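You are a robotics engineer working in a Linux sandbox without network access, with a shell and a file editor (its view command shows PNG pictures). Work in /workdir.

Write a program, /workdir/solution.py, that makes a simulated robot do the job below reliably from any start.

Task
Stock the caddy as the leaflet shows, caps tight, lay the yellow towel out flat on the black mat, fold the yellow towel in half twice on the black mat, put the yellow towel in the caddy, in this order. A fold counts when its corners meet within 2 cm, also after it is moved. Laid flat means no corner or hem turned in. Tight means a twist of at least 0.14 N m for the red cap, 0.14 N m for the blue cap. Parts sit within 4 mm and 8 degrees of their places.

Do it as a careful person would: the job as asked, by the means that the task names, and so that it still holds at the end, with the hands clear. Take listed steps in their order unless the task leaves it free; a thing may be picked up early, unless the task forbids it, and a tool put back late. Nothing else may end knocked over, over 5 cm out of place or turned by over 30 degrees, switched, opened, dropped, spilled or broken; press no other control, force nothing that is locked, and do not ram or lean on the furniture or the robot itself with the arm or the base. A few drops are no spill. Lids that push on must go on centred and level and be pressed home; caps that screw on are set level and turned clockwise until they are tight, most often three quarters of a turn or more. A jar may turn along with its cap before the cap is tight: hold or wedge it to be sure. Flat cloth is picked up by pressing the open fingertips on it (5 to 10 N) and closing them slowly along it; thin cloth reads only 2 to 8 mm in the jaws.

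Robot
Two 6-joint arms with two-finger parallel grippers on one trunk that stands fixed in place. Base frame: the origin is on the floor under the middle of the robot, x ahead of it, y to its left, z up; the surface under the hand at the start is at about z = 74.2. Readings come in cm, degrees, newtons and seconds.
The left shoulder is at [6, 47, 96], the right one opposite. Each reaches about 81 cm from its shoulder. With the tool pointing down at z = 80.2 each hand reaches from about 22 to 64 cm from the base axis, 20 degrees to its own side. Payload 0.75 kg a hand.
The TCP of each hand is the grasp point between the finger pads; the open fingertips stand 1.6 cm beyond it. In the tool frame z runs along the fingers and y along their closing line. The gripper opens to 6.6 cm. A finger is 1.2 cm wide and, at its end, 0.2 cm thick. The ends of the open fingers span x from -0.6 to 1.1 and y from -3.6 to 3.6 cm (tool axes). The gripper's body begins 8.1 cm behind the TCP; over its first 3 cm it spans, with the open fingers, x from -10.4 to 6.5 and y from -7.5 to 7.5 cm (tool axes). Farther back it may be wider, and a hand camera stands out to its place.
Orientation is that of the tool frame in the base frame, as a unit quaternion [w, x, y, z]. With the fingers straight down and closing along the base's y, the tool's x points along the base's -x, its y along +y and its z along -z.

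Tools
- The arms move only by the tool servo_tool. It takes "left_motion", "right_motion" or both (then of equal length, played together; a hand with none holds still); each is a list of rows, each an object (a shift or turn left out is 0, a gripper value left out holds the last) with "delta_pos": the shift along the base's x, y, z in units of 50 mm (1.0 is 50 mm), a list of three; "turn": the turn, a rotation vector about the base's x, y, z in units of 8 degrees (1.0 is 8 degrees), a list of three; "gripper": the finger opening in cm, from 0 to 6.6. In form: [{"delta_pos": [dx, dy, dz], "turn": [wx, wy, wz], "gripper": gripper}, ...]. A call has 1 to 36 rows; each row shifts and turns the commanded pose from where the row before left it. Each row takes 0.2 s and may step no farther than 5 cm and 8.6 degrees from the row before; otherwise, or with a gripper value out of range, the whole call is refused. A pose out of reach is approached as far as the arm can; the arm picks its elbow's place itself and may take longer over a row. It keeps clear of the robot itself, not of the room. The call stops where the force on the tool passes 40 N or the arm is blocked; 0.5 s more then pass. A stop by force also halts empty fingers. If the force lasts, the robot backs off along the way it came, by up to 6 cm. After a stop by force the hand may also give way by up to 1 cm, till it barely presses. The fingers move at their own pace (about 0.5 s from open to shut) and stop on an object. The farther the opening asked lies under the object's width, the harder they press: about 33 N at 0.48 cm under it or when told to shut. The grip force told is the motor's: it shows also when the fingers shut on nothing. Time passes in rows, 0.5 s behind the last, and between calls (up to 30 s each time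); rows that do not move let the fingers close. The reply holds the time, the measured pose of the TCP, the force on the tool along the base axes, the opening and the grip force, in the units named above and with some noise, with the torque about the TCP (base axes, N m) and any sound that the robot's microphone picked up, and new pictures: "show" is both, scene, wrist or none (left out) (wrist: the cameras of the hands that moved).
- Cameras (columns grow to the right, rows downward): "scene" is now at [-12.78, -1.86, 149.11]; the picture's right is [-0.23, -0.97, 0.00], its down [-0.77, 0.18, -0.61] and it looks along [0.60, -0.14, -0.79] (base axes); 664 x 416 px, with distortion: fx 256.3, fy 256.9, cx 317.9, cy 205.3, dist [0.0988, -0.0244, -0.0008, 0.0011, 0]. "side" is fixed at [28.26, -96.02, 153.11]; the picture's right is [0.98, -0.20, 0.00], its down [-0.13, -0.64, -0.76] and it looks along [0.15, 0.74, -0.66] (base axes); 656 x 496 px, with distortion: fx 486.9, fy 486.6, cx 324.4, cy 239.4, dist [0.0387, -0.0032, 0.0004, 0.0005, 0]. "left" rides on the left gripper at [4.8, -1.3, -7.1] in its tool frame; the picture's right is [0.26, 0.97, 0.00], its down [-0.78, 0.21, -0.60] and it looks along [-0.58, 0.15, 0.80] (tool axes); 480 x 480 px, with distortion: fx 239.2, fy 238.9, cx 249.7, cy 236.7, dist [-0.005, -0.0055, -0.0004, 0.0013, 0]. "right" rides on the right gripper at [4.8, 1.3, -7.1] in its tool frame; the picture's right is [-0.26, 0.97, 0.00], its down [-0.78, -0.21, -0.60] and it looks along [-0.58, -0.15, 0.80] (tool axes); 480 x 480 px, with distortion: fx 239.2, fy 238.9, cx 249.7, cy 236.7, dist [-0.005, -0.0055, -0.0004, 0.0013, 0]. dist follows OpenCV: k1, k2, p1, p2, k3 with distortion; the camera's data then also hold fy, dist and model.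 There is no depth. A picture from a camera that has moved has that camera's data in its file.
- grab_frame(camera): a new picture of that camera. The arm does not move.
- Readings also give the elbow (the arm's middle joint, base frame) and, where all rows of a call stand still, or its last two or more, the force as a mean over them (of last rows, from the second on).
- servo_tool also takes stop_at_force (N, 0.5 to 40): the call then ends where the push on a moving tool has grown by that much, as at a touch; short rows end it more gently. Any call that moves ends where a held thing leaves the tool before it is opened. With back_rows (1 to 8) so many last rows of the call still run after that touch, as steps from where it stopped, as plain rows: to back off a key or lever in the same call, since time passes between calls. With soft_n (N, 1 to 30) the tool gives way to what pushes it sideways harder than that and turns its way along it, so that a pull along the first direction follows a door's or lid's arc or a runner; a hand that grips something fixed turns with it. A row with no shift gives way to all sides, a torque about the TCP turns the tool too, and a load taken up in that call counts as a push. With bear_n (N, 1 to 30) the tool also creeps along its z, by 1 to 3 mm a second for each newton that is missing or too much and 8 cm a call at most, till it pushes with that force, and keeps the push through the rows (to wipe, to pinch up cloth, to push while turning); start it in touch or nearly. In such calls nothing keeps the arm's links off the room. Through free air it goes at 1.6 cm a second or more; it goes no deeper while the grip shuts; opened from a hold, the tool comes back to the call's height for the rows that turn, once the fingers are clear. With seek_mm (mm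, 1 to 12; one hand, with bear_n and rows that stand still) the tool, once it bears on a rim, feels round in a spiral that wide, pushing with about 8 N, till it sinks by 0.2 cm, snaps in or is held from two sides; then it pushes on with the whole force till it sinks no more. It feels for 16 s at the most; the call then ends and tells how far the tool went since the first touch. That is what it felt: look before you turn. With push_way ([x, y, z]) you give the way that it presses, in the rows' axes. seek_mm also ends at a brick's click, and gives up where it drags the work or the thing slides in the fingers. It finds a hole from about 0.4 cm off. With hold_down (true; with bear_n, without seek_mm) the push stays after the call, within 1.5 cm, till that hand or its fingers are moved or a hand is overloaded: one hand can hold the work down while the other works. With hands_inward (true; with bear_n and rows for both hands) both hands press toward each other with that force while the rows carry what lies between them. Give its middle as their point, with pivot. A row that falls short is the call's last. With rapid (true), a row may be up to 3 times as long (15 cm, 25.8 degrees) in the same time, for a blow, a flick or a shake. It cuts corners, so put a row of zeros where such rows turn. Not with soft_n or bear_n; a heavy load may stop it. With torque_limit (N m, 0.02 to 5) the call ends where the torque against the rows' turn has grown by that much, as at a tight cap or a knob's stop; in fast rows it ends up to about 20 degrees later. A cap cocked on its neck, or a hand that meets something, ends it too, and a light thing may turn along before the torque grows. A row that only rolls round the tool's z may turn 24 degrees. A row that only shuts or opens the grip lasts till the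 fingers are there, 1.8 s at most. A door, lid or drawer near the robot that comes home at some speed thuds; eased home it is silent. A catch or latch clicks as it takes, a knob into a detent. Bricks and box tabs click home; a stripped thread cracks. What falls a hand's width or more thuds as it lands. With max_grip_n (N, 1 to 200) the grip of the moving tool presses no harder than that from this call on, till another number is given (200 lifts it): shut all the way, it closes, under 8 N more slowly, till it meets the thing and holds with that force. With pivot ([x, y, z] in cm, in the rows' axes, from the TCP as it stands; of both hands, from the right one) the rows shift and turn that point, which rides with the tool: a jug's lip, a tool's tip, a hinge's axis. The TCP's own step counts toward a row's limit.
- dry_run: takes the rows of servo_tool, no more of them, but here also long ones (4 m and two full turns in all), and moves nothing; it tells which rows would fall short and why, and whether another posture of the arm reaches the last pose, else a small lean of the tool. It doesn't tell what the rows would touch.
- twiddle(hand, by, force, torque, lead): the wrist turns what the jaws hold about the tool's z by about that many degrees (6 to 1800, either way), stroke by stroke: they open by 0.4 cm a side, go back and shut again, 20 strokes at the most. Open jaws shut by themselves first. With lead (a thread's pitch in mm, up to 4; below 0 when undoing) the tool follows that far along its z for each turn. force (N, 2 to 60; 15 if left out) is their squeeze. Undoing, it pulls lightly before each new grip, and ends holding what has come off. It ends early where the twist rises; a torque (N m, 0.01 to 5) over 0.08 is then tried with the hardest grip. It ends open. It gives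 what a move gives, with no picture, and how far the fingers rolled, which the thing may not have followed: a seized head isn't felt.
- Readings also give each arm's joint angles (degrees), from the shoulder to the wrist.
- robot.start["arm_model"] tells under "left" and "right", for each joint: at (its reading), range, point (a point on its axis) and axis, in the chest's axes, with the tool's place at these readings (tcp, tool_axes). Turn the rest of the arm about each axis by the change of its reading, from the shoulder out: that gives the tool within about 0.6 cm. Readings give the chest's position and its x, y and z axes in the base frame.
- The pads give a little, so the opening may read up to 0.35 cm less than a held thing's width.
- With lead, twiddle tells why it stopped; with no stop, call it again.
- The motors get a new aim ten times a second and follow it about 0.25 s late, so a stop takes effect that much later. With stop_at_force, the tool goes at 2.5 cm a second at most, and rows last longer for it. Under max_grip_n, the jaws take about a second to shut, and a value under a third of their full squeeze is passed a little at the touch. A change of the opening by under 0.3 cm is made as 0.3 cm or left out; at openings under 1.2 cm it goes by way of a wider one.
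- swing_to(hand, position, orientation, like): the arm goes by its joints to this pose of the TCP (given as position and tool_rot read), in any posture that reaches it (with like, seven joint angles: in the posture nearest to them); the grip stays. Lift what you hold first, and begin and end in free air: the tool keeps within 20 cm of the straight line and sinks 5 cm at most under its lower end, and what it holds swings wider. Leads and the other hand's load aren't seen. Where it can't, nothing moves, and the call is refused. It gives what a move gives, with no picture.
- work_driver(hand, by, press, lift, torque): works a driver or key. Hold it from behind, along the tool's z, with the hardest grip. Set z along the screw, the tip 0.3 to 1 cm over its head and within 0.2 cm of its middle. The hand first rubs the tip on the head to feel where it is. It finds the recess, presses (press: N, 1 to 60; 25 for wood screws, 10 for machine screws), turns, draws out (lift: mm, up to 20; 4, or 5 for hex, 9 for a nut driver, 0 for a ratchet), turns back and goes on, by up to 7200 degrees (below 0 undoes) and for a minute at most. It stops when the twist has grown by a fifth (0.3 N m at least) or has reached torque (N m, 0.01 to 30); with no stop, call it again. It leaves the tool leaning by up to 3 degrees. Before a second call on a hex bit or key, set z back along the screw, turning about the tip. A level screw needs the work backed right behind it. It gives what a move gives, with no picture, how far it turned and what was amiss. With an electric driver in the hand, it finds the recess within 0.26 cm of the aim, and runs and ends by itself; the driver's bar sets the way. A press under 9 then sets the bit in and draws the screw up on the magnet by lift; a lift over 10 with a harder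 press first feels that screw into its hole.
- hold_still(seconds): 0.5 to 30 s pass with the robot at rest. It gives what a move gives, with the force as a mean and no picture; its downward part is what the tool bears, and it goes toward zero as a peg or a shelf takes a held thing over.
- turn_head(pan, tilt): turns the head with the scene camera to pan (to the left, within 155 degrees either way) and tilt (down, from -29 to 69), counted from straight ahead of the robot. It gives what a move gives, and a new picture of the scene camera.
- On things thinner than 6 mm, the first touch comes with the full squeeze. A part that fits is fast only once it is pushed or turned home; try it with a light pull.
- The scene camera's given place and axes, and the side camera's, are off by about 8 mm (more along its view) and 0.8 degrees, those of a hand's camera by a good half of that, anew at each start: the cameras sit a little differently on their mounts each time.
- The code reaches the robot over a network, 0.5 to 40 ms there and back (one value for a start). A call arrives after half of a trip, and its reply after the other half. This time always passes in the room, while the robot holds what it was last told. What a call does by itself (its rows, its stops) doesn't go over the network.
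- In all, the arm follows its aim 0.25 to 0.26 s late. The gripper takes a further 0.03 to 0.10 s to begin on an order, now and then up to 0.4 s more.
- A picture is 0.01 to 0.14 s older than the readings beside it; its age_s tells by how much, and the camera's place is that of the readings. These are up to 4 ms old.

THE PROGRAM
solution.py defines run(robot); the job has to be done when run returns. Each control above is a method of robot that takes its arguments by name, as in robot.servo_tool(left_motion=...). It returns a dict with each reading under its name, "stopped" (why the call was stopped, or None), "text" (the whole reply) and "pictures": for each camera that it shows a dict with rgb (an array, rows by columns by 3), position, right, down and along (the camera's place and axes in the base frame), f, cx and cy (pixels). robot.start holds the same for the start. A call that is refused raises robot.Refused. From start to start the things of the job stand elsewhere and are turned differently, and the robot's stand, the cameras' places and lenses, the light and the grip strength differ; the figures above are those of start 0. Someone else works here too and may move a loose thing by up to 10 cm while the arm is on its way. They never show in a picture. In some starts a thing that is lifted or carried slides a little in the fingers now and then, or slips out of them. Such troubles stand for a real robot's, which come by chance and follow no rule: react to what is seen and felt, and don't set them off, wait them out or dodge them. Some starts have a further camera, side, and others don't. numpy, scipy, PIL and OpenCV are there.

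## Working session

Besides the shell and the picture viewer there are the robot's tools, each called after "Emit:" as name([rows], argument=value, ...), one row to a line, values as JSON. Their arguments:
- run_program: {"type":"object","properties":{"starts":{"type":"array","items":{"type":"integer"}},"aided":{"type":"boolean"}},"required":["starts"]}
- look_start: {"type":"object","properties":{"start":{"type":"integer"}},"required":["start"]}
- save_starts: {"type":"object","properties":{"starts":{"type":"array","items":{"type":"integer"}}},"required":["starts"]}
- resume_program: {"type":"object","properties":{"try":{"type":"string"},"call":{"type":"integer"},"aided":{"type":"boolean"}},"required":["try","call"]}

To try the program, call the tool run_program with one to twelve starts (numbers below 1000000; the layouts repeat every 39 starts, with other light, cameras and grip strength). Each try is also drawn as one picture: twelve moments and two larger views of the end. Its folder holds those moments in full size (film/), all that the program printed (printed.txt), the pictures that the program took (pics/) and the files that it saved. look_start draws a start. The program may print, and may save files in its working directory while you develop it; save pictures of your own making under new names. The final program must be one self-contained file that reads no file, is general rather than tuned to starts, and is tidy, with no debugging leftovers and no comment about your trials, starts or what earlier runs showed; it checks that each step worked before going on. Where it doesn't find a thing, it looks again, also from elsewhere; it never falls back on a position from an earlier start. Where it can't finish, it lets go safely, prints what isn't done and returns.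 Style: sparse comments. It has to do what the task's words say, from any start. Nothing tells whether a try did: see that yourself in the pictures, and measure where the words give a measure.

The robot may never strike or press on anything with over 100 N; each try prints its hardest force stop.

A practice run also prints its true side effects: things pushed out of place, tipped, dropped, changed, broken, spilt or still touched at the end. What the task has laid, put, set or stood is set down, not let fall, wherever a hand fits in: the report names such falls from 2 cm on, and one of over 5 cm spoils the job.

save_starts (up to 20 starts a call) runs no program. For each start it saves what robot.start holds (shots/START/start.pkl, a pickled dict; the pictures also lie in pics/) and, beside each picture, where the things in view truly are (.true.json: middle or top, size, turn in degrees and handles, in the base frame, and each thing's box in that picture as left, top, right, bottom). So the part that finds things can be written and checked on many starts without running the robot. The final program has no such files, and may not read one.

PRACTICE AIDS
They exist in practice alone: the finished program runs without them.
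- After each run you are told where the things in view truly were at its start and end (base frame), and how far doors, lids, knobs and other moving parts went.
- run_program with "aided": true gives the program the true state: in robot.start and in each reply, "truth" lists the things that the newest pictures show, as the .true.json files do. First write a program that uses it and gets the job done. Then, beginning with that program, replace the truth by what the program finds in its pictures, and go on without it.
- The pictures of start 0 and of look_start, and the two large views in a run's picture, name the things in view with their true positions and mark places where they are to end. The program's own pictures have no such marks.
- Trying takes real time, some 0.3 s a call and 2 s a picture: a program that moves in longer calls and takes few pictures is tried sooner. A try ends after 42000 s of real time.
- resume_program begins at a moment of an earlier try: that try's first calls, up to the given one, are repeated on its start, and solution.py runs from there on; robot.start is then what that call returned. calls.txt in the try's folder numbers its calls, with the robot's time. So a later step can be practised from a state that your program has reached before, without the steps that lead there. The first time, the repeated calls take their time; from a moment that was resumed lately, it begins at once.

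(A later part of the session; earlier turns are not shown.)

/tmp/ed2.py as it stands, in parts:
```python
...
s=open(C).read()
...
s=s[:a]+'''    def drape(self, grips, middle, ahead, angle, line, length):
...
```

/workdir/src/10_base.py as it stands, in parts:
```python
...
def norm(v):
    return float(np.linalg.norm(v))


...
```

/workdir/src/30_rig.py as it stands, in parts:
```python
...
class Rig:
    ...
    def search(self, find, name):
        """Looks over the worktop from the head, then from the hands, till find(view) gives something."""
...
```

```bash
cd /workdir; cat src/10_base.py src/30_rig.py
```

```text
"""Stocks the caddy, then lays out, folds and stows the towel. Centimetres, degrees, newtons."""
import math
from collections import namedtuple
from contextlib import suppress
from itertools import product

import cv2
import numpy as np
from scipy.ndimage import map_coordinates
from scipy.optimize import least_squares
from scipy.spatial.transform import Rotation

TABLE, MAT_TOP, CADDY_TOP, CADDY_FLOOR = 74.0, 74.2, 77.65, 74.4
MAT_SIZE = (42.0, 44.0)
RING_INNER, RING_OUTER, RING_SPACING, RINGS_TO_BAY = 2.514, 3.175, 11.58, 14.47
BOTTLE_RADIUS, NECK_RADIUS, MOUTH_RADIUS = 2.4, 1.7, 1.45
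BOTTLE_HEIGHT, SHOULDER_HEIGHT, LABEL_HEIGHT = 8.6, 6.3, 5.85
CAP_RADIUS, CAP_HEIGHT = 2.1, 1.6
COLOURS = ("red", "blue")

UPPER_ARM, FOREARM, HAND, UPPER_ARM_BEND = 30.58, 30.0, 19.97, 11.25
FULL_REACH, WIDE_OPEN = 79.0, 6.6
JOINT_SLACK = np.array([0.15, 0.9, 0.6, 0.0, 0.3, 0.1])
UP = np.array([0.0, 0.0, 1.0])
DOWN = [0, 0, -1]
TIP = np.array([0.3, 0.0, 1.6])
# One finger's outline as its camera sees it: tool frame, y counted from the pad.
FINGER = np.array([[1.264, 1.41, -1.0], [0.827, 0.016, 1.6], [-0.211, 0.0, 1.6], [-1.109, 0.24, -1.0]])
# The gripper's body and rail (tool frame), and the edge (x, z) of the robot's platform that they must stay clear of.
BODY = np.array([[x, y, z] for x, z in ((-10.4, -8.1), (6.5, -8.1), (0, -5.1)) for y in (-7.5, 7.5)])
PLATFORM = (19.0, 82.0)


class Failure(Exception):
    """A step did not work."""


# ---------------------------------------------------------------- geometry

def vec(*values):
    return np.array(values, float)


def norm(v):
    return float(np.linalg.norm(v))


def unit(v):
    return np.asarray(v, float) / max(norm(v), 1e-9)


def at_height(point, z):
    return vec(point[0], point[1], z)


def span(a, b):
    return math.hypot(a[0] - b[0], a[1] - b[1])


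def heading(angle):
    return vec(math.cos(math.radians(angle)), math.sin(math.radians(angle)), 0)


def bearing(v):
    return math.degrees(math.atan2(v[1], v[0]))


def wrap(angle, period=360.0):
    return (angle + period / 2) % period - period / 2


def rot(x, y, z):
    return Rotation.from_rotvec([x, y, z], degrees=True).as_matrix()


def rotvec(matrix):
    return Rotation.from_matrix(matrix).as_rotvec(degrees=True)


def ramp(value, low, high):
    return np.clip((value - low) / (high - low), 0, 1)


def tool(yaw, lean=0.0):
    """Fingers down, their tips swung out by `lean` toward `yaw`; they close across that way."""
    return rot(0, 0, yaw) @ rot(0, -lean, 0) @ np.diag([-1.0, 1.0, -1.0])


def circle(radius, z=0.0, count=48):
    a = np.linspace(0, 2 * np.pi, count, endpoint=False)
    return np.column_stack([radius * np.cos(a), radius * np.sin(a), np.full(count, z)])


def line(a, b, count, margin=0.04):
    return np.asarray(a, float) + np.subtract(b, a) * np.linspace(margin, 1 - margin, count)[:, None]


class Pose(namedtuple("Pose", "p R")):
    def at(self, local):
        return self.p + np.asarray(local) @ self.R.T

    def local(self, point):
        return (np.asarray(point) - self.p) @ self.R

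    def carry(self, other):
        return Pose(self.at(other.p), self.R @ other.R)

    def relative(self, other):
        return Pose(self.local(other.p), self.R.T @ other.R)

    def shifted(self, shift):
        return Pose(self.p + shift, self.R)

    def raised(self, rise):
        return self.shifted(rise * UP)

    def nudged(self, change):
        return Pose(self.p + change[:3], rot(*change[3:]) @ self.R)

    def to(self, other):
        return np.r_[other.p - self.p, rotvec(other.R @ self.R.T)]


def placing(local, point, R):
    """The pose with axes R that brings its own point `local` to `point`."""
    return Pose(point - R @ local, R)


def upright(point, yaw=0.0):
    return Pose(np.asarray(point, float), rot(0, 0, yaw))


# ---------------------------------------------------------------- the robot

def camera_pose(picture):
    axes = np.column_stack([picture["right"], picture["down"], picture["along"]])
    return Pose(vec(*picture["position"]), Rotation.from_matrix(axes).as_matrix())


class Arm:
    """`read` and `aim` are poses as the motors count them; all others are true poses."""

    def __init__(self, name, side):
        self.name, self.side, self.shoulder = name, side, vec(6, 47 * side, 96)
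        self.offsets, self.drift = np.zeros(6), np.zeros(6)
        self.mount = self.cast = self.read = self.aim = self.width = None
        self.parked = Pose(vec(22, 54 * side, 106), tool(15 * side))

    def joints(self, pose):
        wrist = pose.p - HAND * pose.R[:, 2] - self.shoulder
        d = min(norm(wrist), UPPER_ARM + FOREARM - 1e-6)
        inner = math.degrees(math.acos((UPPER_ARM ** 2 + d * d - FOREARM ** 2) / (2 * UPPER_ARM * d)))
        bend = math.degrees(math.acos((d * d - UPPER_ARM ** 2 - FOREARM ** 2) / (2 * UPPER_ARM * FOREARM)))
        upper = math.degrees(math.atan2(math.hypot(*wrist[:2]), wrist[2])) - inner
        hand = (rot(0, 0, bearing(wrist)) @ rot(0, upper + bend, 0)).T @ pose.R
        roll, pitch = bearing(hand[:, 2]), math.degrees(math.acos(np.clip(hand[2, 2], -1, 1)))
        if abs(roll) > 90:
            roll, pitch = wrap(roll + 180), -pitch
        twist = bearing(((rot(0, 0, roll) @ rot(0, pitch, 0)).T @ hand)[:, 0])
        return vec(bearing(wrist), upper - UPPER_ARM_BEND, bend + UPPER_ARM_BEND, roll, pitch, twist)

    def forward(self, q):
        upper, fore = (rot(0, 0, q[0]) @ rot(0, angle, 0) for angle in (q[1] + UPPER_ARM_BEND, q[1] + q[2]))
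        R = fore @ rot(0, 0, q[3]) @ rot(0, q[4], 0) @ rot(0, 0, q[5])
        return Pose(self.shoulder + UPPER_ARM * upper[:, 2] + FOREARM * fore[:, 2] + HAND * R[:, 2], R)

    @property
    def pose(self):
        return self.forward(self.joints(self.read) + self.offsets)

    def reaches(self, pose):
        q, clear = self.joints(pose), not (pose.at(BODY)[:, [0, 2]] < PLATFORM).all(1).any()
        return clear and -95 < q[1] < 66 and 32 < q[2] < 165 and 12 < q[4] < 120 and abs(q[5]) < 165

    def outward(self, point):
        return bearing(point - self.shoulder)

    def facing(self, point, lean=0.0, turn=0.0, local=0 * TIP, slant=0 * UP):
        """The pose with `local` at `point` and the lean nearest to `lean` that is in reach."""
        way = self.outward(point)
        for share, angle in product((1, 0.6, 0), lean + np.array(sorted(range(-16, 96, 2), key=abs))):
            tilt = share * slant + angle * heading(way)
            pose = placing(local, point, rot(*np.cross(tilt, UP)) @ tool(way + turn))
            if self.reaches(pose):
                return pose
        raise Failure(f"the {self.name} hand can't reach that far")

    def standing(self, point, yaw, best=6, into=0.0, dip=0.0):
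        """The pose with both fingertips at `point` that faces as nearly `yaw` as the reach allows, and its cost.

        It is tilted by `dip`, so that the finger toward the bearing `into` stands higher than the other."""
        options = [(abs(wrap(turn, 180)) + 0.8 * abs(lean - best) + 20 * (abs(turn) > 90), turn, lean)
                   for turn in range(-180, 180, 10) for lean in range(-30, 37, 3)
                   if abs(wrap(yaw + turn - self.outward(point))) < 150]
        for cost, turn, lean in sorted(options):
            pose = placing(TIP, point, rot(*dip * heading(into - 90)) @ tool(yaw + turn, lean))
            if self.reaches(pose) and self.reaches(pose.raised(7)):
                return pose, cost
        return None, math.inf


class Rig:
    def __init__(self, robot):
        self.robot = robot
        self.arms = self.left, self.right = Arm("left", 1), Arm("right", -1)
        self.scene_error, self.scene_cast = np.zeros(6), None
        self.note(robot.start)
        for arm in self.arms:
            arm.aim = arm.read

    def note(self, reply):
        for arm in self.arms:
            w, x, y, z = reply[arm.name + "_tool_rot"]
            arm.read = Pose(vec(*reply[arm.name + "_position"]), Rotation.from_quat([x, y, z, w]).as_matrix())
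            arm.width = reply[arm.name + "_grip_width"]
        return reply

    def play(self, rows, **options):
        count = len(next(iter(rows.values())))
        for first in range(0, count, 36):
            motions = {arm.name + "_motion": rows[arm][first:first + 36] for arm in rows}
            reply = self.note(self.robot.servo_tool(**motions, **options))
            LOG[-1]["aim"] = {arm.name: tuple(arm.aim) for arm in self.arms}  #dbg
            if reply["stopped"]:
                break
        for arm in rows:
            if reply["stopped"] or f"{arm.name} hand out of reach" in reply["text"]:
                note("RESYNC", arm.name, reply["stopped"] or [s for s in reply["text"].split("\n") if "out of reach" in s])  #dbg
                arm.aim = arm.read
            elif "bear_n" in options:
                arm.aim = Pose(at_height(arm.aim.p, arm.read.p[2]), arm.aim.R)
        return reply

    def command(self, paths, step=4.5, grip=None, **options):
        """Takes the arms, in step with each other, through poses as the motors count them."""
        rows = {arm: [] for arm in paths}
        for goals in zip(*paths.values()):
            legs = [(goal.p - arm.aim.p, rotvec(goal.R @ arm.aim.R.T)) for arm, goal in zip(paths, goals)]
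            sweep = 24.0 if options.get("rapid") else 8.4
            count = max(max(1, math.ceil(norm(shift) / step), math.ceil(norm(turn) / sweep)) for shift, turn in legs)
            for arm, goal, (shift, turn) in zip(paths, goals, legs):
                row = {"delta_pos": (shift / count / 5).tolist(), "turn": (turn / count / 8).tolist()}
                if grip is not None:
                    row["gripper"] = grip
                rows[arm] += [row] * count
                way = arm.joints(goal) - arm.joints(arm.aim)
                arm.aim, arm.drift = goal, np.clip(arm.drift + way / (JOINT_SLACK + 0.01), -1, 1)
        reply = self.play(rows, **options)
        if reply["stopped"] and not {"bear_n", "torque_limit", "stop_at_force"} & set(options):
            raise Failure(reply["stopped"])
        return reply

    def move(self, paths, **options):
        return self.command({arm: [arm.forward(arm.joints(pose) - arm.offsets) for pose in path]
                             for arm, path in paths.items()}, **options)

    def steer(self, goals, **options):
        """Moves each joint by what is left of its way, and by its slack where it turns round."""
        aims = {}
        for arm, goal in goals.items():
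            way = arm.joints(goal) - arm.offsets - arm.joints(arm.read)
            slack = JOINT_SLACK * (np.sign(way) - arm.drift) * 0.6 * (abs(way) > 0.15)
            aims[arm] = [arm.forward(arm.joints(arm.aim) + way + slack)]
        return self.command(aims, **options)

    def descend(self, goals, *rises):
        for rise in rises:
            if rise == rises[-1] or any(arm.pose.p[2] > goal.p[2] + rise + 0.2 for arm, goal in goals.items()):
                self.steer({arm: goal.raised(rise) for arm, goal in goals.items()}, step=2.0)

    def settle(self, goals, tolerance, tries=3):
        for _ in range(tries):
            if max(norm(goal.p - arm.pose.p) for arm, goal in goals.items()) > tolerance:
                self.steer(goals)

    def travel(self, goals, height, **options):
        """Up, across at no less than `height`, and down."""
        paths = {}
        for arm, goal in goals.items():
            start, end = (pose.raised(max(height - pose.p[2], 0)) for pose in (arm.pose, goal))
            start, end = (pose if arm.reaches(pose) else arm.facing(pose.p) for pose in (start, end))
            middle = Pose((start.p + end.p) / 2, arm.forward((arm.joints(start) + arm.joints(end)) / 2).R)
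            paths[arm] = [start, middle, end, goal, goal]
        self.move(paths, **options)
        for arm in goals:
            arm.aim = arm.aim.nudged(0.5 * arm.aim.to(arm.read))

    def jaws(self, arms, *widths, **options):
        return self.play({arm: [{"gripper": float(width)} for width in widths] for arm in arms}, **options)

    def press(self, arms, force, rows, **options):
        return self.play({arm: [{"delta_pos": [0, 0, 0]}] * rows for arm in arms}, bear_n=force, push_way=DOWN, **options)

    def park(self, *arms, **options):
        goals = {arm: arm.parked for arm in arms if norm(arm.pose.p - arm.parked.p) > 4}
        if goals:
            self.travel(goals, 96, **options)

    def picture(self, camera):
        return self.robot.grab_frame(camera=camera)["pictures"][camera]

    def look(self, arm, hide_fingers=True):
        view = View(self.picture(arm.name), arm.pose.carry(arm.mount), arm.cast)
        if hide_fingers:
            view.hide_fingers(arm.pose, arm.width)
        return view

    def overview(self):
        picture = self.picture("scene")
        return View(picture, camera_pose(picture).nudged(self.scene_error), self.scene_cast)

    def search(self, find, name):
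        """Looks over the worktop from the head, then from the hands, till find(view) gives something."""
        self.park(*self.arms)
        found = find(self.overview())
        for arm, y in ((self.left, 30), (self.left, 8), (self.right, -18), (self.right, -48)):
            if found is None:
                self.travel({arm: arm.facing(vec(40, y, 106))}, 96)
                found = find(self.look(arm))
                self.park(arm)
        if found is None:
            raise Failure(f"the {name} is not in sight")
        return found

    def calibrate(self):
        """Finds the mat, and from its edges how far the joints and the cameras are off."""
        self.move({arm: [arm.pose.raised(8), arm.parked] for arm in self.arms}, grip=WIDE_OPEN)
        for pan, tilt in ((-25, 40), (15, 40), (-6, 48))[::-1]:
            picture = self.note(self.robot.turn_head(pan=pan, tilt=tilt))["pictures"]["scene"]
            self.scene_cast = colour_cast(picture["rgb"])
            scene = View(picture, camera_pose(picture), self.scene_cast)
            mat = spot_mat(scene)
            if mat:
                break
        else:
            raise Failure("the black mat is not in sight")
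        shots = [shot for arm in self.arms for shot in self.shots_of_mat(arm, mat)]

        def model(x):
            placed = upright(mat.p + vec(x[0], x[1], 0), x[2])
            edges = mat_edges(scene, placed, scene.pose.nudged(x[3:9]))
            for arm, q, view in shots:
                offsets = x[9:15] if arm is self.left else x[15:21]
                edges += mat_edges(view, placed, arm.forward(q + offsets).carry(arm.mount))
            return edges

        spread = [2, 2, 1.5] + [0.9] * 6 + [0.7, 1, 1, 1.5, 1.5, 4] * 2
        x, quality = fit_edges(model, spread, (40, 30, 20, 12, 7, 4, 3))
        note("cal", x, quality, mat.p + vec(x[0], x[1], 0) - truth("black mat", "top"))  #dbg
        self.scene_error, self.left.offsets, self.right.offsets = x[3:9], x[9:15], x[15:21]
        return upright(mat.p + vec(x[0], x[1], 0), x[2])

    def shots_of_mat(self, arm, mat):
        taken = []
        for swing, turn, z in ((-8, 20, 101), (10, -20, 95), (0, 0, 90)):
            way = heading(arm.outward(mat.p) + swing * arm.side)
            point = at_height(arm.shoulder + way * min(span(mat.p, arm.shoulder) - 8, 50), z)
            self.travel({arm: arm.facing(point, -8, turn * arm.side)}, 96)
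            taken.append((arm.read, self.picture(arm.name)))
        self.park(arm)
        read, picture = taken[0]
        rgb = np.mean([shot["rgb"] for _, shot in taken], 0).astype(np.uint8)
        arm.cast = colour_cast(np.vstack([shot["rgb"] for _, shot in taken]))
        arm.mount = fit_mount(View({**picture, "rgb": rgb}, read.relative(camera_pose(picture)), arm.cast), arm.width)
        note("mount", arm.name, arm.mount.p)  #dbg
        shots = []
        for read, picture in taken:
            view = View(picture, read.carry(arm.mount), arm.cast)
            view.hide_fingers(read, arm.width)
            shots.append((arm, arm.joints(read), view))
        return shots
```

```bash
cd /workdir; cat > dev/t80.py <<'E'
import sys,re,json,glob,numpy as np,itertools
def own(l):
    m=re.search(r'own (\[\[.*\]\])',l); return np.array(json.loads(m.group(1))) if m else None
def vs(l): return [np.array(x.split(),float) for x in re.findall(r'\[([-\d. ]+)\]',l.split(' open ')[0])]
f=lambda v:'(%4.1f %4.1f)'%(v[0],v[1])
for run in sys.argv[1:]:
  for d in sorted(glob.glob(f'runs/{run}_start*'),key=lambda s:int(s.split('start')[1])):
    L=open(d+'/notes.txt').read().split('\n'); ends=[i for i,l in enumerate(L) if ' ends ' in l]
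    for e,nxt in zip(ends,ends[1:]+[len(L)]):
        nx=[i for i in range(e,len(L)) if '@survey' in L[i]][0]
        c=own(L[nx]); o=np.argsort(c[:,0]); near,far=o[:2],o[2:]
        ov=own(L[max(i for i in range(e) if '@over' in L[i])]); key=lambda k:ov[k,2]
        near=sorted(near,key=key); far=sorted(far,key=key); order=[far[0],far[1],near[1],near[0]]
        print(d[5:])
        for l in L[nx:nxt]:
            w=l.split()
            if len(w)<2: continue
            if w[1]=='@end': c=own(l)[order]; print('   mark-L1',f(vs(l)[0]-c[0]),'L2-L1',f(c[1]-c[0]))
            if w[1]=='@sight':
                c=own(l)[order]; v=vs(l); sp=max(np.linalg.norm(a-b) for a,b in itertools.combinations(c,2))
                print('   top-L4',f(v[0]-c[3]),'z %.1f'%(c[3,2]-74),'outline-L1',f(v[1]-c[0]),'L2',f(c[1]-c[0]),'L3',f(c[2]-c[0]),'L4',f(c[3]-c[0]),'seen %.1f true %.1f'%(np.linalg.norm((v[0]-v[1])[:2]),sp), 'bay' if c[0,1]<-38 else '')
E
python3 dev/t80.py 051 059 060 | cut -c1-150
```

```text
051_start1
051_start2
   mark-L1 ( 0.9 -0.7) L2-L1 (-2.6 -3.1)
   top-L4 (-0.6  0.4) z 1.6 outline-L1 (-2.5 -2.9) L2 (-2.6 -2.9) L3 (-0.5 -0.8) L4 (-2.4 -1.2) seen 2.1 true 3.9 
   top-L4 (-0.4  0.4) z 1.4 outline-L1 ( 1.3 -2.3) L2 (-2.0 -2.7) L3 ( 0.8 -0.6) L4 (-1.6 -1.1) seen 3.7 true 3.8 
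   top-L4 (-0.5  0.7) z 2.2 outline-L1 ( 2.3 -0.4) L2 (-1.8 -2.8) L3 ( 2.4 -0.4) L4 ( 0.5 -0.4) seen 2.4 true 4.9 
   top-L4 (-0.3  0.4) z 1.3 outline-L1 ( 2.4 -1.1) L2 (-1.9 -2.9) L3 ( 2.2 -0.7) L4 ( 0.4 -1.4) seen 2.3 true 4.8 
   top-L4 (-0.6  0.6) z 1.4 outline-L1 ( 2.1 -2.2) L2 (-1.8 -2.9) L3 ( 2.0 -0.8) L4 (-0.1 -1.5) seen 3.1 true 4.5 
   top-L4 (-0.2 -0.9) z 1.0 outline-L1 (-1.8  0.2) L2 (-2.0  0.6) L3 (-4.0 -1.8) L4 (-3.2 -0.8) seen 2.4 true 4.5 bay
   top-L4 (-0.2 -1.1) z 1.0 outline-L1 (-1.6  0.3) L2 (-1.9  0.7) L3 (-4.0 -1.8) L4 (-3.1 -0.6) seen 2.6 true 4.5 bay
051_start4
   mark-L1 ( 0.3 -0.2) L2-L1 (-0.9 -0.2)
   top-L4 (-0.1  0.0) z 0.7 outline-L1 ( 0.8 -1.5) L2 (-0.8 -0.3) L3 ( 0.9 -1.5) L4 (-1.2 -1.1) seen 2.1 true 2.5 
   top-L4 (-0.1  0.1) z 0.8 outline-L1 ( 1.7 -1.6) L2 (-0.8 -0.3) L3 ( 1.7 -1.7) L4 ( 0.0 -1.1) seen 1.9 true 2.9 
   top-L4 (-0.3  0.0) z 0.8 outline-L1 ( 1.3 -1.9) L2 (-0.8 -0.2) L3 ( 1.8 -1.6) L4 (-0.2 -1.2) seen 1.9 true 3.0 
   top-L4 (-1.4 -0.8) z 0.7 outline-L1 (-2.2  2.0) L2 (-1.0 -0.8) L3 (-2.7  1.7) L4 (-1.1  2.2) seen 0.7 true 3.3 bay
   top-L4 (-1.2 -0.9) z 0.7 outline-L1 (-2.1  2.2) L2 (-0.9 -0.7) L3 (-2.8  1.8) L4 (-1.4  2.3) seen 0.9 true 3.4 bay
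051_start5
   mark-L1 ( 0.1 -0.2) L2-L1 (-0.1  0.3)
   top-L4 ( 0.9 -0.0) z 2.7 outline-L1 ( 1.0 -1.1) L2 ( 0.0  0.2) L3 ( 1.2 -0.7) L4 (-4.7  0.4) seen 5.0 true 6.2 
   top-L4 (-1.0 -0.3) z 2.5 outline-L1 ( 1.9 -1.6) L2 ( 0.2  0.3) L3 ( 1.8 -1.4) L4 ( 0.4 -1.2) seen 2.5 true 2.5 
   top-L4 (-1.2 -0.1) z 2.7 outline-L1 ( 1.8 -1.6) L2 ( 0.1  0.3) L3 ( 1.7 -1.3) L4 ( 0.2 -0.8) seen 2.9 true 2.5 
   top-L4 (-1.7  0.4) z 2.6 outline-L1 ( 1.3 -1.7) L2 ( 0.1  0.3) L3 ( 1.7 -1.2) L4 ( 0.3 -0.9) seen 3.0 true 2.5 
   top-L4 (-0.0 -1.0) z 1.3 outline-L1 (-2.7  2.0) L2 (-1.4  0.7) L3 (-1.7  2.5) L4 (-1.0  3.1) seen 1.7 true 3.4 bay
   top-L4 ( 0.2 -1.0) z 1.8 outline-L1 (-3.3  2.4) L2 (-2.1  1.0) L3 (-2.2  2.7) L4 (-1.6  3.4) seen 2.0 true 4.0 bay
051_start9
   mark-L1 ( 0.1 -0.7) L2-L1 (-1.5 -0.6)
051_start10
   mark-L1 ( 1.0 -1.6) L2-L1 (-2.2 -1.9)
   top-L4 (-0.5 -0.4) z 2.1 outline-L1 ( 1.4 -1.5) L2 (-2.2 -2.1) L3 ( 1.4 -1.2) L4 (-2.1 -2.0) seen 4.0 true 3.8 
   top-L4 (-0.2 -0.2) z 1.8 outline-L1 ( 1.5 -2.0) L2 (-2.1 -2.2) L3 ( 2.0 -1.1) L4 (-1.4 -1.9) seen 3.1 true 4.2 
   top-L4 ( 0.0 -0.0) z 1.5 outline-L1 ( 3.5 -1.7) L2 (-1.5 -1.9) L3 ( 3.6  0.0) L4 ( 0.4 -1.2) seen 3.1 true 5.5 
   top-L4 (-0.6 -0.3) z 1.7 outline-L1 ( 3.3 -1.2) L2 (-1.2 -1.1) L3 ( 3.6  0.3) L4 ( 0.2 -0.9) seen 3.7 true 5.0 
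   top-L4 (-1.7 -2.4) z 1.8 outline-L1 ( 0.3  1.6) L2 ( 0.9  2.8) L3 (-3.1  0.3) L4 (-0.8  1.9) seen 3.5 true 4.7 bay
   top-L4 (-1.6 -1.9) z 2.5 outline-L1 ( 0.5 -0.1) L2 ( 2.0  0.7) L3 (-2.0 -1.3) L4 ( 0.4 -0.1) seen 2.5 true 4.5 bay
051_start20
   mark-L1 ( 0.9  0.3) L2-L1 ( 0.0  0.0)
   top-L4 (-0.1  0.8) z 2.2 outline-L1 ( 1.9  0.2) L2 ( 0.1  0.1) L3 ( 1.2 -0.2) L4 (-0.5 -0.4) seen 2.5 true 2.4 
   top-L4 ( 0.2  0.5) z 1.4 outline-L1 ( 2.4 -0.4) L2 ( 0.2  0.1) L3 ( 1.7 -0.7) L4 ( 1.5 -0.7) seen 0.7 true 2.0 
   top-L4 ( 0.0  0.7) z 1.9 outline-L1 ( 1.7 -0.4) L2 ( 0.1  0.2) L3 ( 0.7 -0.8) L4 (-0.4 -0.9) seen 2.1 true 1.9 
   top-L4 ( 0.0  0.7) z 2.1 outline-L1 ( 1.9 -0.2) L2 ( 0.1  0.2) L3 ( 1.1 -0.7) L4 ( 0.5 -0.5) seen 1.4 true 1.9 
   top-L4 ( 0.0  0.6) z 1.5 outline-L1 ( 1.9 -0.6) L2 ( 0.1  0.1) L3 ( 1.2 -0.8) L4 ( 0.2 -1.1) seen 1.7 true 1.6 
   top-L4 ( 0.8 -1.1) z 1.3 outline-L1 (-0.2  1.5) L2 ( 0.4  1.2) L3 (-0.2  2.4) L4 ( 1.1  3.0) seen 2.1 true 3.3 bay
   top-L4 ( 0.6 -1.6) z 1.1 outline-L1 (-0.6  2.2) L2 ( 0.0  1.5) L3 (-0.4  2.6) L4 ( 0.5  3.2) seen 1.8 true 3.3 bay
051_start21
   mark-L1 ( 1.0  0.7) L2-L1 (-0.2  0.9)
   top-L4 (-0.4  0.9) z 2.2 outline-L1 ( 0.7  0.7) L2 (-0.1  0.6) L3 ( 0.6  1.5) L4 (-0.6  1.1) seen 2.2 true 2.3 
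   top-L4 (-0.1  0.7) z 1.4 outline-L1 ( 1.5  0.5) L2 (-0.2  0.4) L3 ( 1.3  1.3) L4 ( 0.5  0.6) seen 1.3 true 1.8 
   top-L4 (-0.2  0.8) z 1.4 outline-L1 ( 1.1  0.4) L2 (-0.2  0.4) L3 ( 0.9  1.2) L4 ( 0.1  0.5) seen 1.5 true 1.5 
   top-L4 ( 0.5 -0.8) z 1.9 outline-L1 (-2.8 -3.2) L2 (-3.2 -3.2) L3 (-2.7 -4.5) L4 (-2.4 -2.1) seen 1.0 true 5.3 
   top-L4 ( 0.4 -1.0) z 2.0 outline-L1 ( 0.2 -0.2) L2 (-3.2 -3.3) L3 (-2.7 -4.6) L4 (-2.3 -2.3) seen 3.7 true 5.3 
051_start26
   mark-L1 ( 1.1 -0.1) L2-L1 (-0.9 -0.2)
   top-L4 ( 0.3 -0.1) z 1.2 outline-L1 ( 2.1 -1.8) L2 (-0.9 -0.2) L3 ( 1.6 -1.4) L4 (-0.4 -1.5) seen 2.2 true 2.9 
   top-L4 ( 0.4 -0.3) z 0.7 outline-L1 ( 3.0 -1.5) L2 (-0.8 -0.2) L3 ( 2.3 -1.4) L4 ( 1.2 -1.3) seen 1.4 true 3.4 
   top-L4 ( 0.4 -0.1) z 1.0 outline-L1 ( 2.3 -1.2) L2 (-1.0 -0.2) L3 ( 1.7 -1.2) L4 ( 0.4 -0.8) seen 1.5 true 2.9 
   top-L4 ( 0.5 -0.2) z 1.1 outline-L1 ( 2.4 -1.3) L2 (-1.0 -0.2) L3 ( 1.7 -1.2) L4 ( 0.7 -0.5) seen 1.4 true 2.9 
   top-L4 ( 0.3 -0.4) z 0.8 outline-L1 ( 2.1 -1.5) L2 (-0.9 -0.2) L3 ( 1.9 -1.2) L4 ( 0.9 -0.7) seen 1.0 true 3.0 
   top-L4 ( 0.9 -0.9) z 1.3 outline-L1 (-1.8  2.2) L2 (-0.5  0.9) L3 (-2.8  1.5) L4 (-0.9  3.0) seen 1.8 true 3.9 bay
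   top-L4 ( 0.4 -0.4) z 0.5 outline-L1 (-2.2  3.2) L2 (-1.1  0.9) L3 (-3.1  2.0) L4 (-1.0  3.7) seen 1.7 true 3.8 bay
051_start27
   mark-L1 ( 0.1  0.1) L2-L1 (-0.9 -0.2)
   top-L4 (-0.5  0.7) z 3.1 outline-L1 ( 0.5 -0.2) L2 (-0.3 -0.2) L3 ( 0.4 -0.5) L4 (-2.6  0.5) seen 3.9 true 3.8 
   top-L4 ( 0.9  0.6) z 1.9 outline-L1 ( 0.8 -0.3) L2 (-0.1 -0.2) L3 ( 0.8 -0.5) L4 (-0.7 -0.7) seen 0.7 true 1.9 
   top-L4 (-0.8  1.1) z 1.9 outline-L1 ( 0.5 -0.2) L2 (-0.1 -0.2) L3 ( 0.5 -0.6) L4 (-1.0 -0.7) seen 2.5 true 2.0 
   top-L4 ( 0.1 -1.1) z 2.1 outline-L1 (-3.2 -0.5) L2 (-2.6 -1.6) L3 (-3.3 -3.1) L4 (-3.3 -1.3) seen 2.0 true 4.6 bay
   top-L4 ( 0.2 -1.3) z 2.5 outline-L1 (-3.2 -0.1) L2 (-2.9 -1.0) L3 (-3.3 -2.6) L4 (-2.9 -0.4) seen 1.6 true 4.3 bay
051_start29
   mark-L1 ( 2.3 -0.2) L2-L1 ( 0.2  0.3)
   top-L4 (-0.4 -0.0) z 1.6 outline-L1 ( 1.6 -0.5) L2 (-0.3  0.1) L3 ( 2.0  0.5) L4 ( 0.2 -0.1) seen 1.9 true 2.4 
   top-L4 ( 0.3 -0.3) z 0.4 outline-L1 ( 2.0 -0.8) L2 (-0.9 -0.1) L3 ( 2.0  0.3) L4 ( 0.3 -0.5) seen 1.4 true 2.9 
   top-L4 ( 0.0 -0.0) z 0.9 outline-L1 ( 1.8 -0.6) L2 (-0.9 -0.1) L3 ( 2.0  0.3) L4 (-0.7 -0.5) seen 2.5 true 2.9 
   top-L4 (-2.0 -2.4) z 0.5 outline-L1 (-0.7 -0.8) L2 ( 1.8  0.5) L3 (-0.8  0.0) L4 ( 1.8  1.7) seen 0.5 true 3.2 bay
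   top-L4 ( 0.4 -0.4) z 0.8 outline-L1 (-0.4 -0.8) L2 ( 1.2  0.1) L3 (-0.5 -0.2) L4 ( 1.2  1.3) seen 2.7 true 2.3 bay
059_start2
   mark-L1 ( 1.8  0.4) L2-L1 ( 0.3  0.8)
   top-L4 ( 6.1 -2.1) z 4.2 outline-L1 ( 0.6  0.4) L2 ( 0.4  0.7) L3 (-5.9  4.6) L4 (-9.9  5.3) seen 5.2 true 11.9 
   top-L4 ( 3.9 -2.3) z 1.5 outline-L1 ( 1.9 -2.0) L2 ( 1.3  0.6) L3 ( 1.8 -2.8) L4 (-7.2  1.0) seen 5.3 true 9.8 
   top-L4 ( 3.7 -2.2) z 1.6 outline-L1 ( 3.7 -1.2) L2 ( 1.5  0.8) L3 ( 3.4 -1.9) L4 (-5.0  2.1) seen 5.1 true 9.3 
   top-L4 ( 3.8 -2.0) z 1.6 outline-L1 ( 4.1 -0.9) L2 ( 1.7  1.0) L3 ( 3.8 -1.6) L4 (-4.7  1.9) seen 5.1 true 9.2 
   top-L4 ( 2.9 -2.5) z 1.6 outline-L1 ( 4.1 -0.9) L2 ( 1.7  1.0) L3 ( 3.8 -1.5) L4 (-4.6  1.8) seen 5.9 true 9.0 
059_start2
   mark-L1 ( 1.0 -0.6) L2-L1 (-2.7 -0.5)
   top-L4 ( 5.8  4.3) z 4.8 outline-L1 ( 0.6 -0.3) L2 (-2.9 -0.5) L3 (-8.0 -1.1) L4 (-10.8  2.1) seen 8.7 true 11.7 
   top-L4 ( 3.6  2.8) z 1.8 outline-L1 ( 0.6 -0.3) L2 (-2.9 -0.5) L3 (-4.4 -3.2) L4 (-8.6  0.1) seen 6.5 true 8.7 
   top-L4 ( 4.2  2.7) z 0.6 outline-L1 ( 0.6 -0.4) L2 (-2.9 -0.5) L3 (-3.9 -3.4) L4 (-7.7 -1.0) seen 4.6 true 7.8 
   top-L4 ( 1.0  1.5) z 2.0 outline-L1 (-0.6 -3.2) L2 (-2.9 -0.5) L3 (-2.9 -3.6) L4 (-4.0 -2.6) seen 3.2 true 5.0 
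   top-L4 ( 0.5  0.1) z 1.2 outline-L1 (-2.0 -2.8) L2 (-2.7  0.1) L3 (-2.3 -3.0) L4 (-2.0 -1.7) seen 1.2 true 3.8 
   top-L4 (-0.9 -1.8) z 1.3 outline-L1 (-2.1 -2.2) L2 (-2.7  0.1) L3 (-2.3 -2.3) L4 (-1.3 -0.1) seen 0.3 true 3.3 
   top-L4 ( 0.5 -0.1) z 0.5 outline-L1 (-1.1 -0.2) L2 ( 0.0 -0.6) L3 (-1.6 -0.2) L4 (-0.4 -1.1) seen 1.5 true 1.6 bay
059_start4
   mark-L1 ( 1.2  0.3) L2-L1 ( 0.1  0.5)
   top-L4 ( 7.8 -5.8) z 5.3 outline-L1 ( 1.1  0.4) L2 ( 0.1  0.5) L3 (-4.5  2.9) L4 (-7.6  6.5) seen 1.0 true 11.1 
   top-L4 ( 7.1  1.3) z 3.4 outline-L1 ( 3.1 -1.3) L2 ( 1.9 -0.4) L3 ( 2.2 -0.8) L4 (-4.3  0.5) seen 3.1 true 7.0 
   top-L4 ( 6.7 -1.3) z 3.7 outline-L1 ( 1.3 -2.8) L2 ( 1.4 -0.6) L3 (-1.3 -2.5) L4 (-6.6 -1.5) seen 1.2 true 8.7 
   top-L4 ( 5.8 -1.4) z 4.2 outline-L1 ( 1.3 -2.2) L2 ( 1.2 -0.4) L3 (-2.3 -0.9) L4 (-5.9  0.1) seen 1.6 true 8.1 
   top-L4 ( 6.7 -2.0) z 3.1 outline-L1 ( 1.3 -1.9) L2 ( 1.2 -0.4) L3 (-1.9 -0.7) L4 (-6.7  1.0) seen 1.5 true 8.5 
   top-L4 (-18.5 -24.7) z 1.8 outline-L1 (-13.2 -19.8) L2 (-12.6 -19.0) L3 (-13.4 -17.7) L4 ( 5.4  4.8) seen 0.1 true 29.9 
059_start5
   mark-L1 ( 0.7 -0.3) L2-L1 ( 0.6  0.2)
   top-L4 ( 4.1 -0.4) z 4.1 outline-L1 ( 0.4 -0.3) L2 ( 0.6  0.2) L3 (-2.3  1.4) L4 (-6.8  1.1) seen 3.2 true 8.1 
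   top-L4 (-0.1  0.3) z 3.0 outline-L1 ( 1.1 -1.6) L2 ( 1.0  0.2) L3 ( 0.2 -0.4) L4 (-2.6 -2.4) seen 3.9 true 5.1 
   top-L4 ( 0.3  0.7) z 3.2 outline-L1 ( 3.4  0.4) L2 ( 2.0  1.3) L3 ( 2.5  1.7) L4 ( 0.7  0.0) seen 2.4 true 3.4 
   top-L4 ( 0.0  1.0) z 3.5 outline-L1 ( 2.9 -0.1) L2 ( 2.0  1.3) L3 ( 1.9  1.3) L4 (-1.0  0.0) seen 4.0 true 4.6 
   top-L4 ( 0.2  0.9) z 3.2 outline-L1 ( 3.0 -0.3) L2 ( 2.0  1.3) L3 ( 2.2  1.0) L4 (-0.7 -0.7) seen 3.6 true 4.4 
   top-L4 (-0.7 -0.0) z 0.7 outline-L1 (-20.7 -19.0) L2 ( 1.5  0.4) L3 (-18.1 -18.2) L4 (-20.6 -20.4) seen 1.6 true 30.5 bay
059_start7
   mark-L1 ( 0.4 -0.1) L2-L1 (-0.4 -0.3)
   top-L4 ( 4.5 -2.8) z 4.6 outline-L1 ( 0.4 -0.4) L2 (-0.2 -0.2) L3 (-6.7  3.6) L4 (-8.7  5.2) seen 5.4 true 10.9 
   top-L4 ( 4.1  0.4) z 2.3 outline-L1 ( 0.3 -0.6) L2 (-0.1 -0.4) L3 (-2.2  0.7) L4 (-5.1  0.0) seen 1.7 true 5.3 
   top-L4 ( 3.6  0.8) z 2.1 outline-L1 ( 0.3 -0.9) L2 (-0.1 -0.4) L3 (-2.8  0.2) L4 (-4.9 -0.6) seen 1.9 true 5.1 
   top-L4 ( 0.2 -3.4) z 0.7 outline-L1 (-1.8 -0.4) L2 (-1.2  0.1) L3 (-2.6  2.0) L4 (-2.3  4.5) seen 1.6 true 5.1 bay
059_start8
   mark-L1 ( 3.1  1.3) L2-L1 ( 0.9  0.3)
   top-L4 ( 7.1  0.7) z 1.4 outline-L1 ( 2.5  0.8) L2 ( 0.9  0.2) L3 (-0.8  1.2) L4 (-7.7  6.9) seen 7.5 true 10.9 
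   top-L4 ( 1.9  1.7) z 3.5 outline-L1 ( 2.5  0.9) L2 ( 1.0  0.3) L3 (-0.6  0.4) L4 (-2.8  2.0) seen 4.4 true 5.1 
   top-L4 ( 0.8  0.9) z 2.5 outline-L1 ( 2.8 -0.8) L2 ( 1.2 -0.4) L3 (-0.6 -0.8) L4 (-0.5 -1.6) seen 2.6 true 2.9 
   top-L4 ( 1.3  1.6) z 2.7 outline-L1 ( 3.2  0.8) L2 ( 1.6  0.1) L3 ( 0.1  0.2) L4 ( 0.8  0.4) seen 1.6 true 2.5 
   top-L4 ( 1.5  1.8) z 2.8 outline-L1 ( 3.1  0.7) L2 ( 1.5  0.0) L3 ( 0.0  0.0) L4 ( 0.3  0.1) seen 1.8 true 2.7 
   top-L4 ( 2.2  0.3) z 0.6 outline-L1 (-5.3 -21.1) L2 (-7.3 -21.3) L3 (-7.0 -20.4) L4 (-8.2 -21.2) seen 0.8 true 22.7 bay
059_start12
   mark-L1 ( 0.2  0.2) L2-L1 (-0.3 -0.1)
   top-L4 ( 2.9 -1.7) z 2.8 outline-L1 ( 0.1 -0.0) L2 (-0.3 -0.2) L3 (-6.4  1.8) L4 (-7.9  3.5) seen 5.5 true 9.0 
   top-L4 (-0.3 -0.4) z 3.2 outline-L1 ( 0.1 -0.3) L2 (-0.2 -0.2) L3 (-0.2 -0.6) L4 (-2.6  0.5) seen 3.1 true 3.9 
   top-L4 ( 0.4  0.4) z 2.9 outline-L1 ( 1.1 -0.2) L2 ( 0.2 -0.4) L3 ( 1.2 -0.5) L4 (-0.3  0.6) seen 1.6 true 2.9 
   top-L4 ( 0.4  0.4) z 2.9 outline-L1 ( 0.1 -1.2) L2 (-0.2 -0.8) L3 ( 0.1 -1.4) L4 (-1.5 -0.3) seen 1.8 true 3.0 
   top-L4 (-0.4 -1.6) z 1.8 outline-L1 (-3.5 -0.1) L2 (-1.6  0.4) L3 (-3.5  0.7) L4 (-3.4  2.1) seen 0.8 true 4.2 bay
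059_start14
   mark-L1 ( 1.0  0.7) L2-L1 (-0.7  1.5)
   top-L4 ( 8.3 -0.5) z 2.9 outline-L1 ( 0.6  0.6) L2 (-0.7  1.4) L3 ( 0.7  2.6) L4 (-8.4  2.5) seen 1.6 true 9.1 
   top-L4 ( 2.0 -0.1) z 1.3 outline-L1 ( 0.7  0.5) L2 (-0.7  1.4) L3 ( 0.9  2.9) L4 (-7.7  0.6) seen 6.4 true 8.9 
   top-L4 ( 0.9  0.8) z 2.5 outline-L1 ( 0.5  0.6) L2 (-0.6  1.3) L3 ( 1.1  2.0) L4 (-4.3 -0.4) seen 4.0 true 5.9 
   top-L4 ( 0.5 -0.4) z 2.7 outline-L1 ( 3.5  1.2) L2 ( 0.2  1.7) L3 ( 3.7  1.9) L4 (-1.9  0.3) seen 5.1 true 6.3 
   top-L4 ( 0.5 -0.3) z 3.0 outline-L1 ( 3.6  1.2) L2 ( 0.2  1.7) L3 ( 3.8  2.0) L4 (-1.4  0.7) seen 4.7 true 6.0 
   top-L4 (-0.6  0.3) z 1.8 outline-L1 (-19.2 -19.5) L2 (-0.4 -1.7) L3 (-18.7 -20.5) L4 (-19.6 -19.0) seen 1.3 true 27.7 
059_start20
   mark-L1 ( 1.3  0.1) L2-L1 (-1.2 -0.6)
   top-L4 (-1.5  1.3) z 3.4 outline-L1 ( 1.1 -0.2) L2 (-1.2 -0.6) L3 (-2.5  0.0) L4 (-5.7  1.2) seen 8.8 true 6.6 
   top-L4 (-0.2  1.5) z 2.3 outline-L1 ( 1.1 -0.2) L2 (-1.2 -0.6) L3 (-1.8  0.2) L4 (-5.8 -0.4) seen 7.2 true 6.1 
   top-L4 (-0.0  1.3) z 2.1 outline-L1 ( 1.1 -0.2) L2 (-1.1 -0.7) L3 (-1.3 -0.2) L4 (-4.8 -1.3) seen 5.9 true 5.3 
   top-L4 ( 0.1  0.6) z 2.3 outline-L1 ( 2.3  0.6) L2 ( 1.1  0.0) L3 ( 2.7  1.3) L4 (-0.2  0.1) seen 2.5 true 3.5 
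   top-L4 ( 1.6 -0.6) z 2.7 outline-L1 (-1.8 -1.1) L2 (-0.6  0.2) L3 (-2.7  0.0) L4 (-2.3  0.7) seen 1.6 true 3.3 bay
059_start26
   mark-L1 ( 2.6 -0.2) L2-L1 ( 1.3  1.8)
   top-L4 ( 1.8 -0.9) z 4.2 outline-L1 ( 1.9 -0.3) L2 ( 1.2  1.5) L3 (-3.8  1.6) L4 (-5.1  3.0) seen 5.8 true 7.4 
   top-L4 (-0.1 -0.1) z 2.3 outline-L1 ( 1.9 -0.3) L2 ( 1.2  1.4) L3 (-1.9  0.1) L4 (-2.4  0.9) seen 4.6 true 4.0 
   top-L4 (-0.1 -0.1) z 2.7 outline-L1 ( 2.6 -0.4) L2 ( 2.0  1.3) L3 ( 0.0 -0.4) L4 (-0.3  0.2) seen 3.0 true 3.4 
   top-L4 ( 1.2 -0.3) z 1.6 outline-L1 (-0.8 -2.5) L2 ( 0.7 -1.4) L3 ( 0.0 -1.1) L4 (-1.9 -0.9) seen 1.4 true 2.9 bay
059_start27
   mark-L1 ( 1.0  0.6) L2-L1 ( 0.5  0.3)
   top-L4 ( 2.1  1.3) z 1.1 outline-L1 ( 0.1  0.2) L2 ( 0.5  0.3) L3 (-1.7  0.0) L4 (-2.4 -0.6) seen 0.7 true 3.0 
   top-L4 (-0.6  0.4) z 1.1 outline-L1 ( 0.3 -1.2) L2 ( 0.8  0.2) L3 (-0.8 -0.7) L4 (-1.2 -1.5) seen 2.1 true 2.7 
   top-L4 (-0.6  0.5) z 1.0 outline-L1 ( 1.7  0.3) L2 ( 2.1  1.5) L3 ( 0.6  0.8) L4 ( 0.3  0.3) seen 2.1 true 2.6 
059_start27
059_start36
   mark-L1 ( 1.4  0.7) L2-L1 ( 0.0  0.5)
   top-L4 ( 6.2  3.0) z 3.4 outline-L1 ( 0.8  0.7) L2 (-0.1  0.6) L3 ( 0.5  4.0) L4 (-8.5  3.7) seen 6.7 true 9.8 
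   top-L4 ( 0.6 -0.1) z 2.2 outline-L1 ( 1.0  0.7) L2 (-0.1  0.6) L3 ( 1.0  2.3) L4 (-5.0  0.1) seen 5.4 true 6.5 
   top-L4 ( 0.9  0.0) z 2.6 outline-L1 ( 4.0  2.1) L2 ( 2.4  1.7) L3 ( 3.7  4.0) L4 (-1.6  1.2) seen 4.8 true 6.0 
   top-L4 ( 1.1  0.1) z 2.4 outline-L1 ( 2.7  1.1) L2 ( 2.5  1.6) L3 ( 3.5  3.9) L4 (-1.6  0.6) seen 3.2 true 6.1 
   top-L4 (-0.1  0.9) z 2.8 outline-L1 (-13.6 -21.3) L2 (-13.8 -18.0) L3 (-12.2 -21.5) L4 (-13.5 -18.5) seen 3.8 true 24.7 
060_start2
   mark-L1 ( 0.3 -0.1) L2-L1 ( 4.0 -3.7)
   top-L4 ( 0.2 -2.1) z 0.3 outline-L1 (-0.1 -0.8) L2 ( 4.1 -4.0) L3 (-1.0  0.2) L4 (-0.6  2.2) seen 1.0 true 7.8 
   top-L4 (-0.7 -9.6) z 0.5 outline-L1 ( 1.1 -4.9) L2 ( 2.6 -5.0) L3 ( 0.5 -2.4) L4 ( 3.2  4.9) seen 1.4 true 10.0 bay
060_start3
060_start4
   mark-L1 (-1.1  1.9) L2-L1 (-0.5 -1.3)
   top-L4 (-0.2  0.7) z 0.5 outline-L1 (-1.2 -1.0) L2 (-0.5 -1.2) L3 ( 0.0  2.0) L4 (-0.7  0.9) seen 2.6 true 3.2 
   top-L4 (-10.8 -27.0) z 0.3 outline-L1 (-7.2 -18.5) L2 (-7.9 -19.1) L3 ( 0.6 -0.9) L4 ( 8.1 10.3) seen 4.9 true 33.6 
060_start7
   mark-L1 (-1.5  1.4) L2-L1 ( 1.2 -7.3)
   top-L4 (-0.8  0.2) z 0.5 outline-L1 (-0.6 -1.8) L2 ( 1.2 -7.1) L3 (-3.1  2.5) L4 (-1.8  1.9) seen 4.4 true 10.5 
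   top-L4 (-0.8  0.0) z 1.0 outline-L1 (-0.6 -1.7) L2 ( 1.1 -7.1) L3 (-1.9  2.0) L4 (-0.4  1.7) seen 3.5 true 9.6 
060_start8
   mark-L1 (-0.2 -0.0) L2-L1 (-0.4 -5.4)
   top-L4 ( 1.2  0.8) z 1.3 outline-L1 ( 0.2 -4.2) L2 (-0.6 -5.1) L3 ( 0.0 -1.1) L4 ( 0.0 -1.1) seen 4.0 true 5.1 
   top-L4 ( 1.1  0.7) z 1.1 outline-L1 ( 0.4 -4.4) L2 (-0.4 -5.3) L3 (-0.8 -0.8) L4 (-0.4 -0.9) seen 4.2 true 5.3 
   top-L4 (-12.8 -38.1) z 0.3 outline-L1 (-10.9 -17.8) L2 (-12.6 -18.6) L3 (-4.9  5.3) L4 ( 1.9 21.0) seen 0.8 true 42.2 bay
060_start9
   mark-L1 (-1.4  2.9) L2-L1 ( 0.3 -0.3)
   top-L4 ( 0.4 -0.7) z 0.6 outline-L1 (-0.8 -0.3) L2 ( 0.3 -0.3) L3 ( 0.4  2.1) L4 ( 0.0  2.8) seen 2.6 true 3.4 
   top-L4 (-1.2 -0.5) z 0.6 outline-L1 (-0.8 -1.0) L2 ( 1.1 -0.9) L3 ( 0.3  3.5) L4 ( 0.2  3.0) seen 3.5 true 5.5 
   top-L4 (-21.1 -20.7) z 3.2 outline-L1 (-0.1  0.1) L2 (-0.4  0.5) L3 (17.2 19.0) L4 (21.1 21.3) seen 0.5 true 30.0 bay
060_start12
   mark-L1 (-2.0 -6.9) L2-L1 (-1.7 -2.9)
   top-L4 ( 1.6 -0.5) z 0.6 outline-L1 (-1.7 -7.9) L2 (-1.7 -4.5) L3 (-0.7 -7.7) L4 (-2.0 -7.2) seen 1.4 true 7.8 
   top-L4 ( 1.4 -0.3) z 1.3 outline-L1 (-2.2 -8.0) L2 (-2.1 -4.6) L3 (-1.9 -7.3) L4 (-2.9 -6.9) seen 1.1 true 7.6 
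060_start21
   mark-L1 (-0.5  2.2) L2-L1 ( 2.5 -2.1)
   top-L4 (-0.1 -1.3) z 0.6 outline-L1 ( 0.3  0.0) L2 ( 2.5 -2.1) L3 ( 0.2  1.5) L4 ( 0.6  1.4) seen 0.2 true 4.3 
   top-L4 (-0.2 -0.2) z 0.7 outline-L1 (-1.6  1.0) L2 ( 0.7  0.7) L3 (-1.0  1.7) L4 (-0.5  1.9) seen 1.2 true 2.0 bay
060_start27
   mark-L1 (-0.6  1.5) L2-L1 ( 3.8 -3.0)
   top-L4 (-1.2 -1.1) z 1.7 outline-L1 (-0.7  0.2) L2 ( 3.8 -2.9) L3 (-0.8  0.0) L4 ( 0.7  1.5) seen 0.3 true 5.5 
   top-L4 (-1.7 -1.0) z 1.3 outline-L1 ( 0.1 -2.7) L2 ( 3.6 -2.7) L3 ( 0.8 -2.4) L4 ( 2.5 -1.2) seen 0.9 true 4.6 bay
060_start29
   mark-L1 (-0.7  1.2) L2-L1 ( 1.5  1.3)
   top-L4 ( 1.5 -0.7) z 0.8 outline-L1 (-0.3 -0.3) L2 ( 1.6  1.7) L3 (-0.5  0.8) L4 (-0.7  1.3) seen 1.4 true 3.6 
   top-L4 ( 0.3 -0.6) z 0.5 outline-L1 (-1.1 -0.3) L2 ( 2.1  1.0) L3 (-1.8  1.0) L4 (-1.2  1.6) seen 1.3 true 4.6 
   top-L4 ( 0.4 -0.1) z 0.8 outline-L1 (-0.6 -0.7) L2 ( 2.1  1.1) L3 (-1.4  1.4) L4 (-0.7  1.4) seen 2.0 true 4.3 
   top-L4 (-2.8  0.3) z 0.5 outline-L1 (-2.9  2.4) L2 ( 0.8  1.1) L3 (-3.1  2.6) L4 ( 0.0  2.0) seen 0.2 true 4.2 bay
060_start30
   mark-L1 (-1.4  5.6) L2-L1 ( 0.0 -0.5)
   top-L4 (-2.5  0.3) z 0.6 outline-L1 (-0.9  2.3) L2 ( 0.0 -0.5) L3 (-1.3  5.2) L4 ( 1.3  4.7) seen 2.7 true 6.0 
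   top-L4 (-8.0 -20.4) z 0.1 outline-L1 (-1.4  0.8) L2 ( 0.6  0.6) L3 ( 8.0 23.2) L4 ( 7.3 21.0) seen 0.7 true 24.6 bay
```

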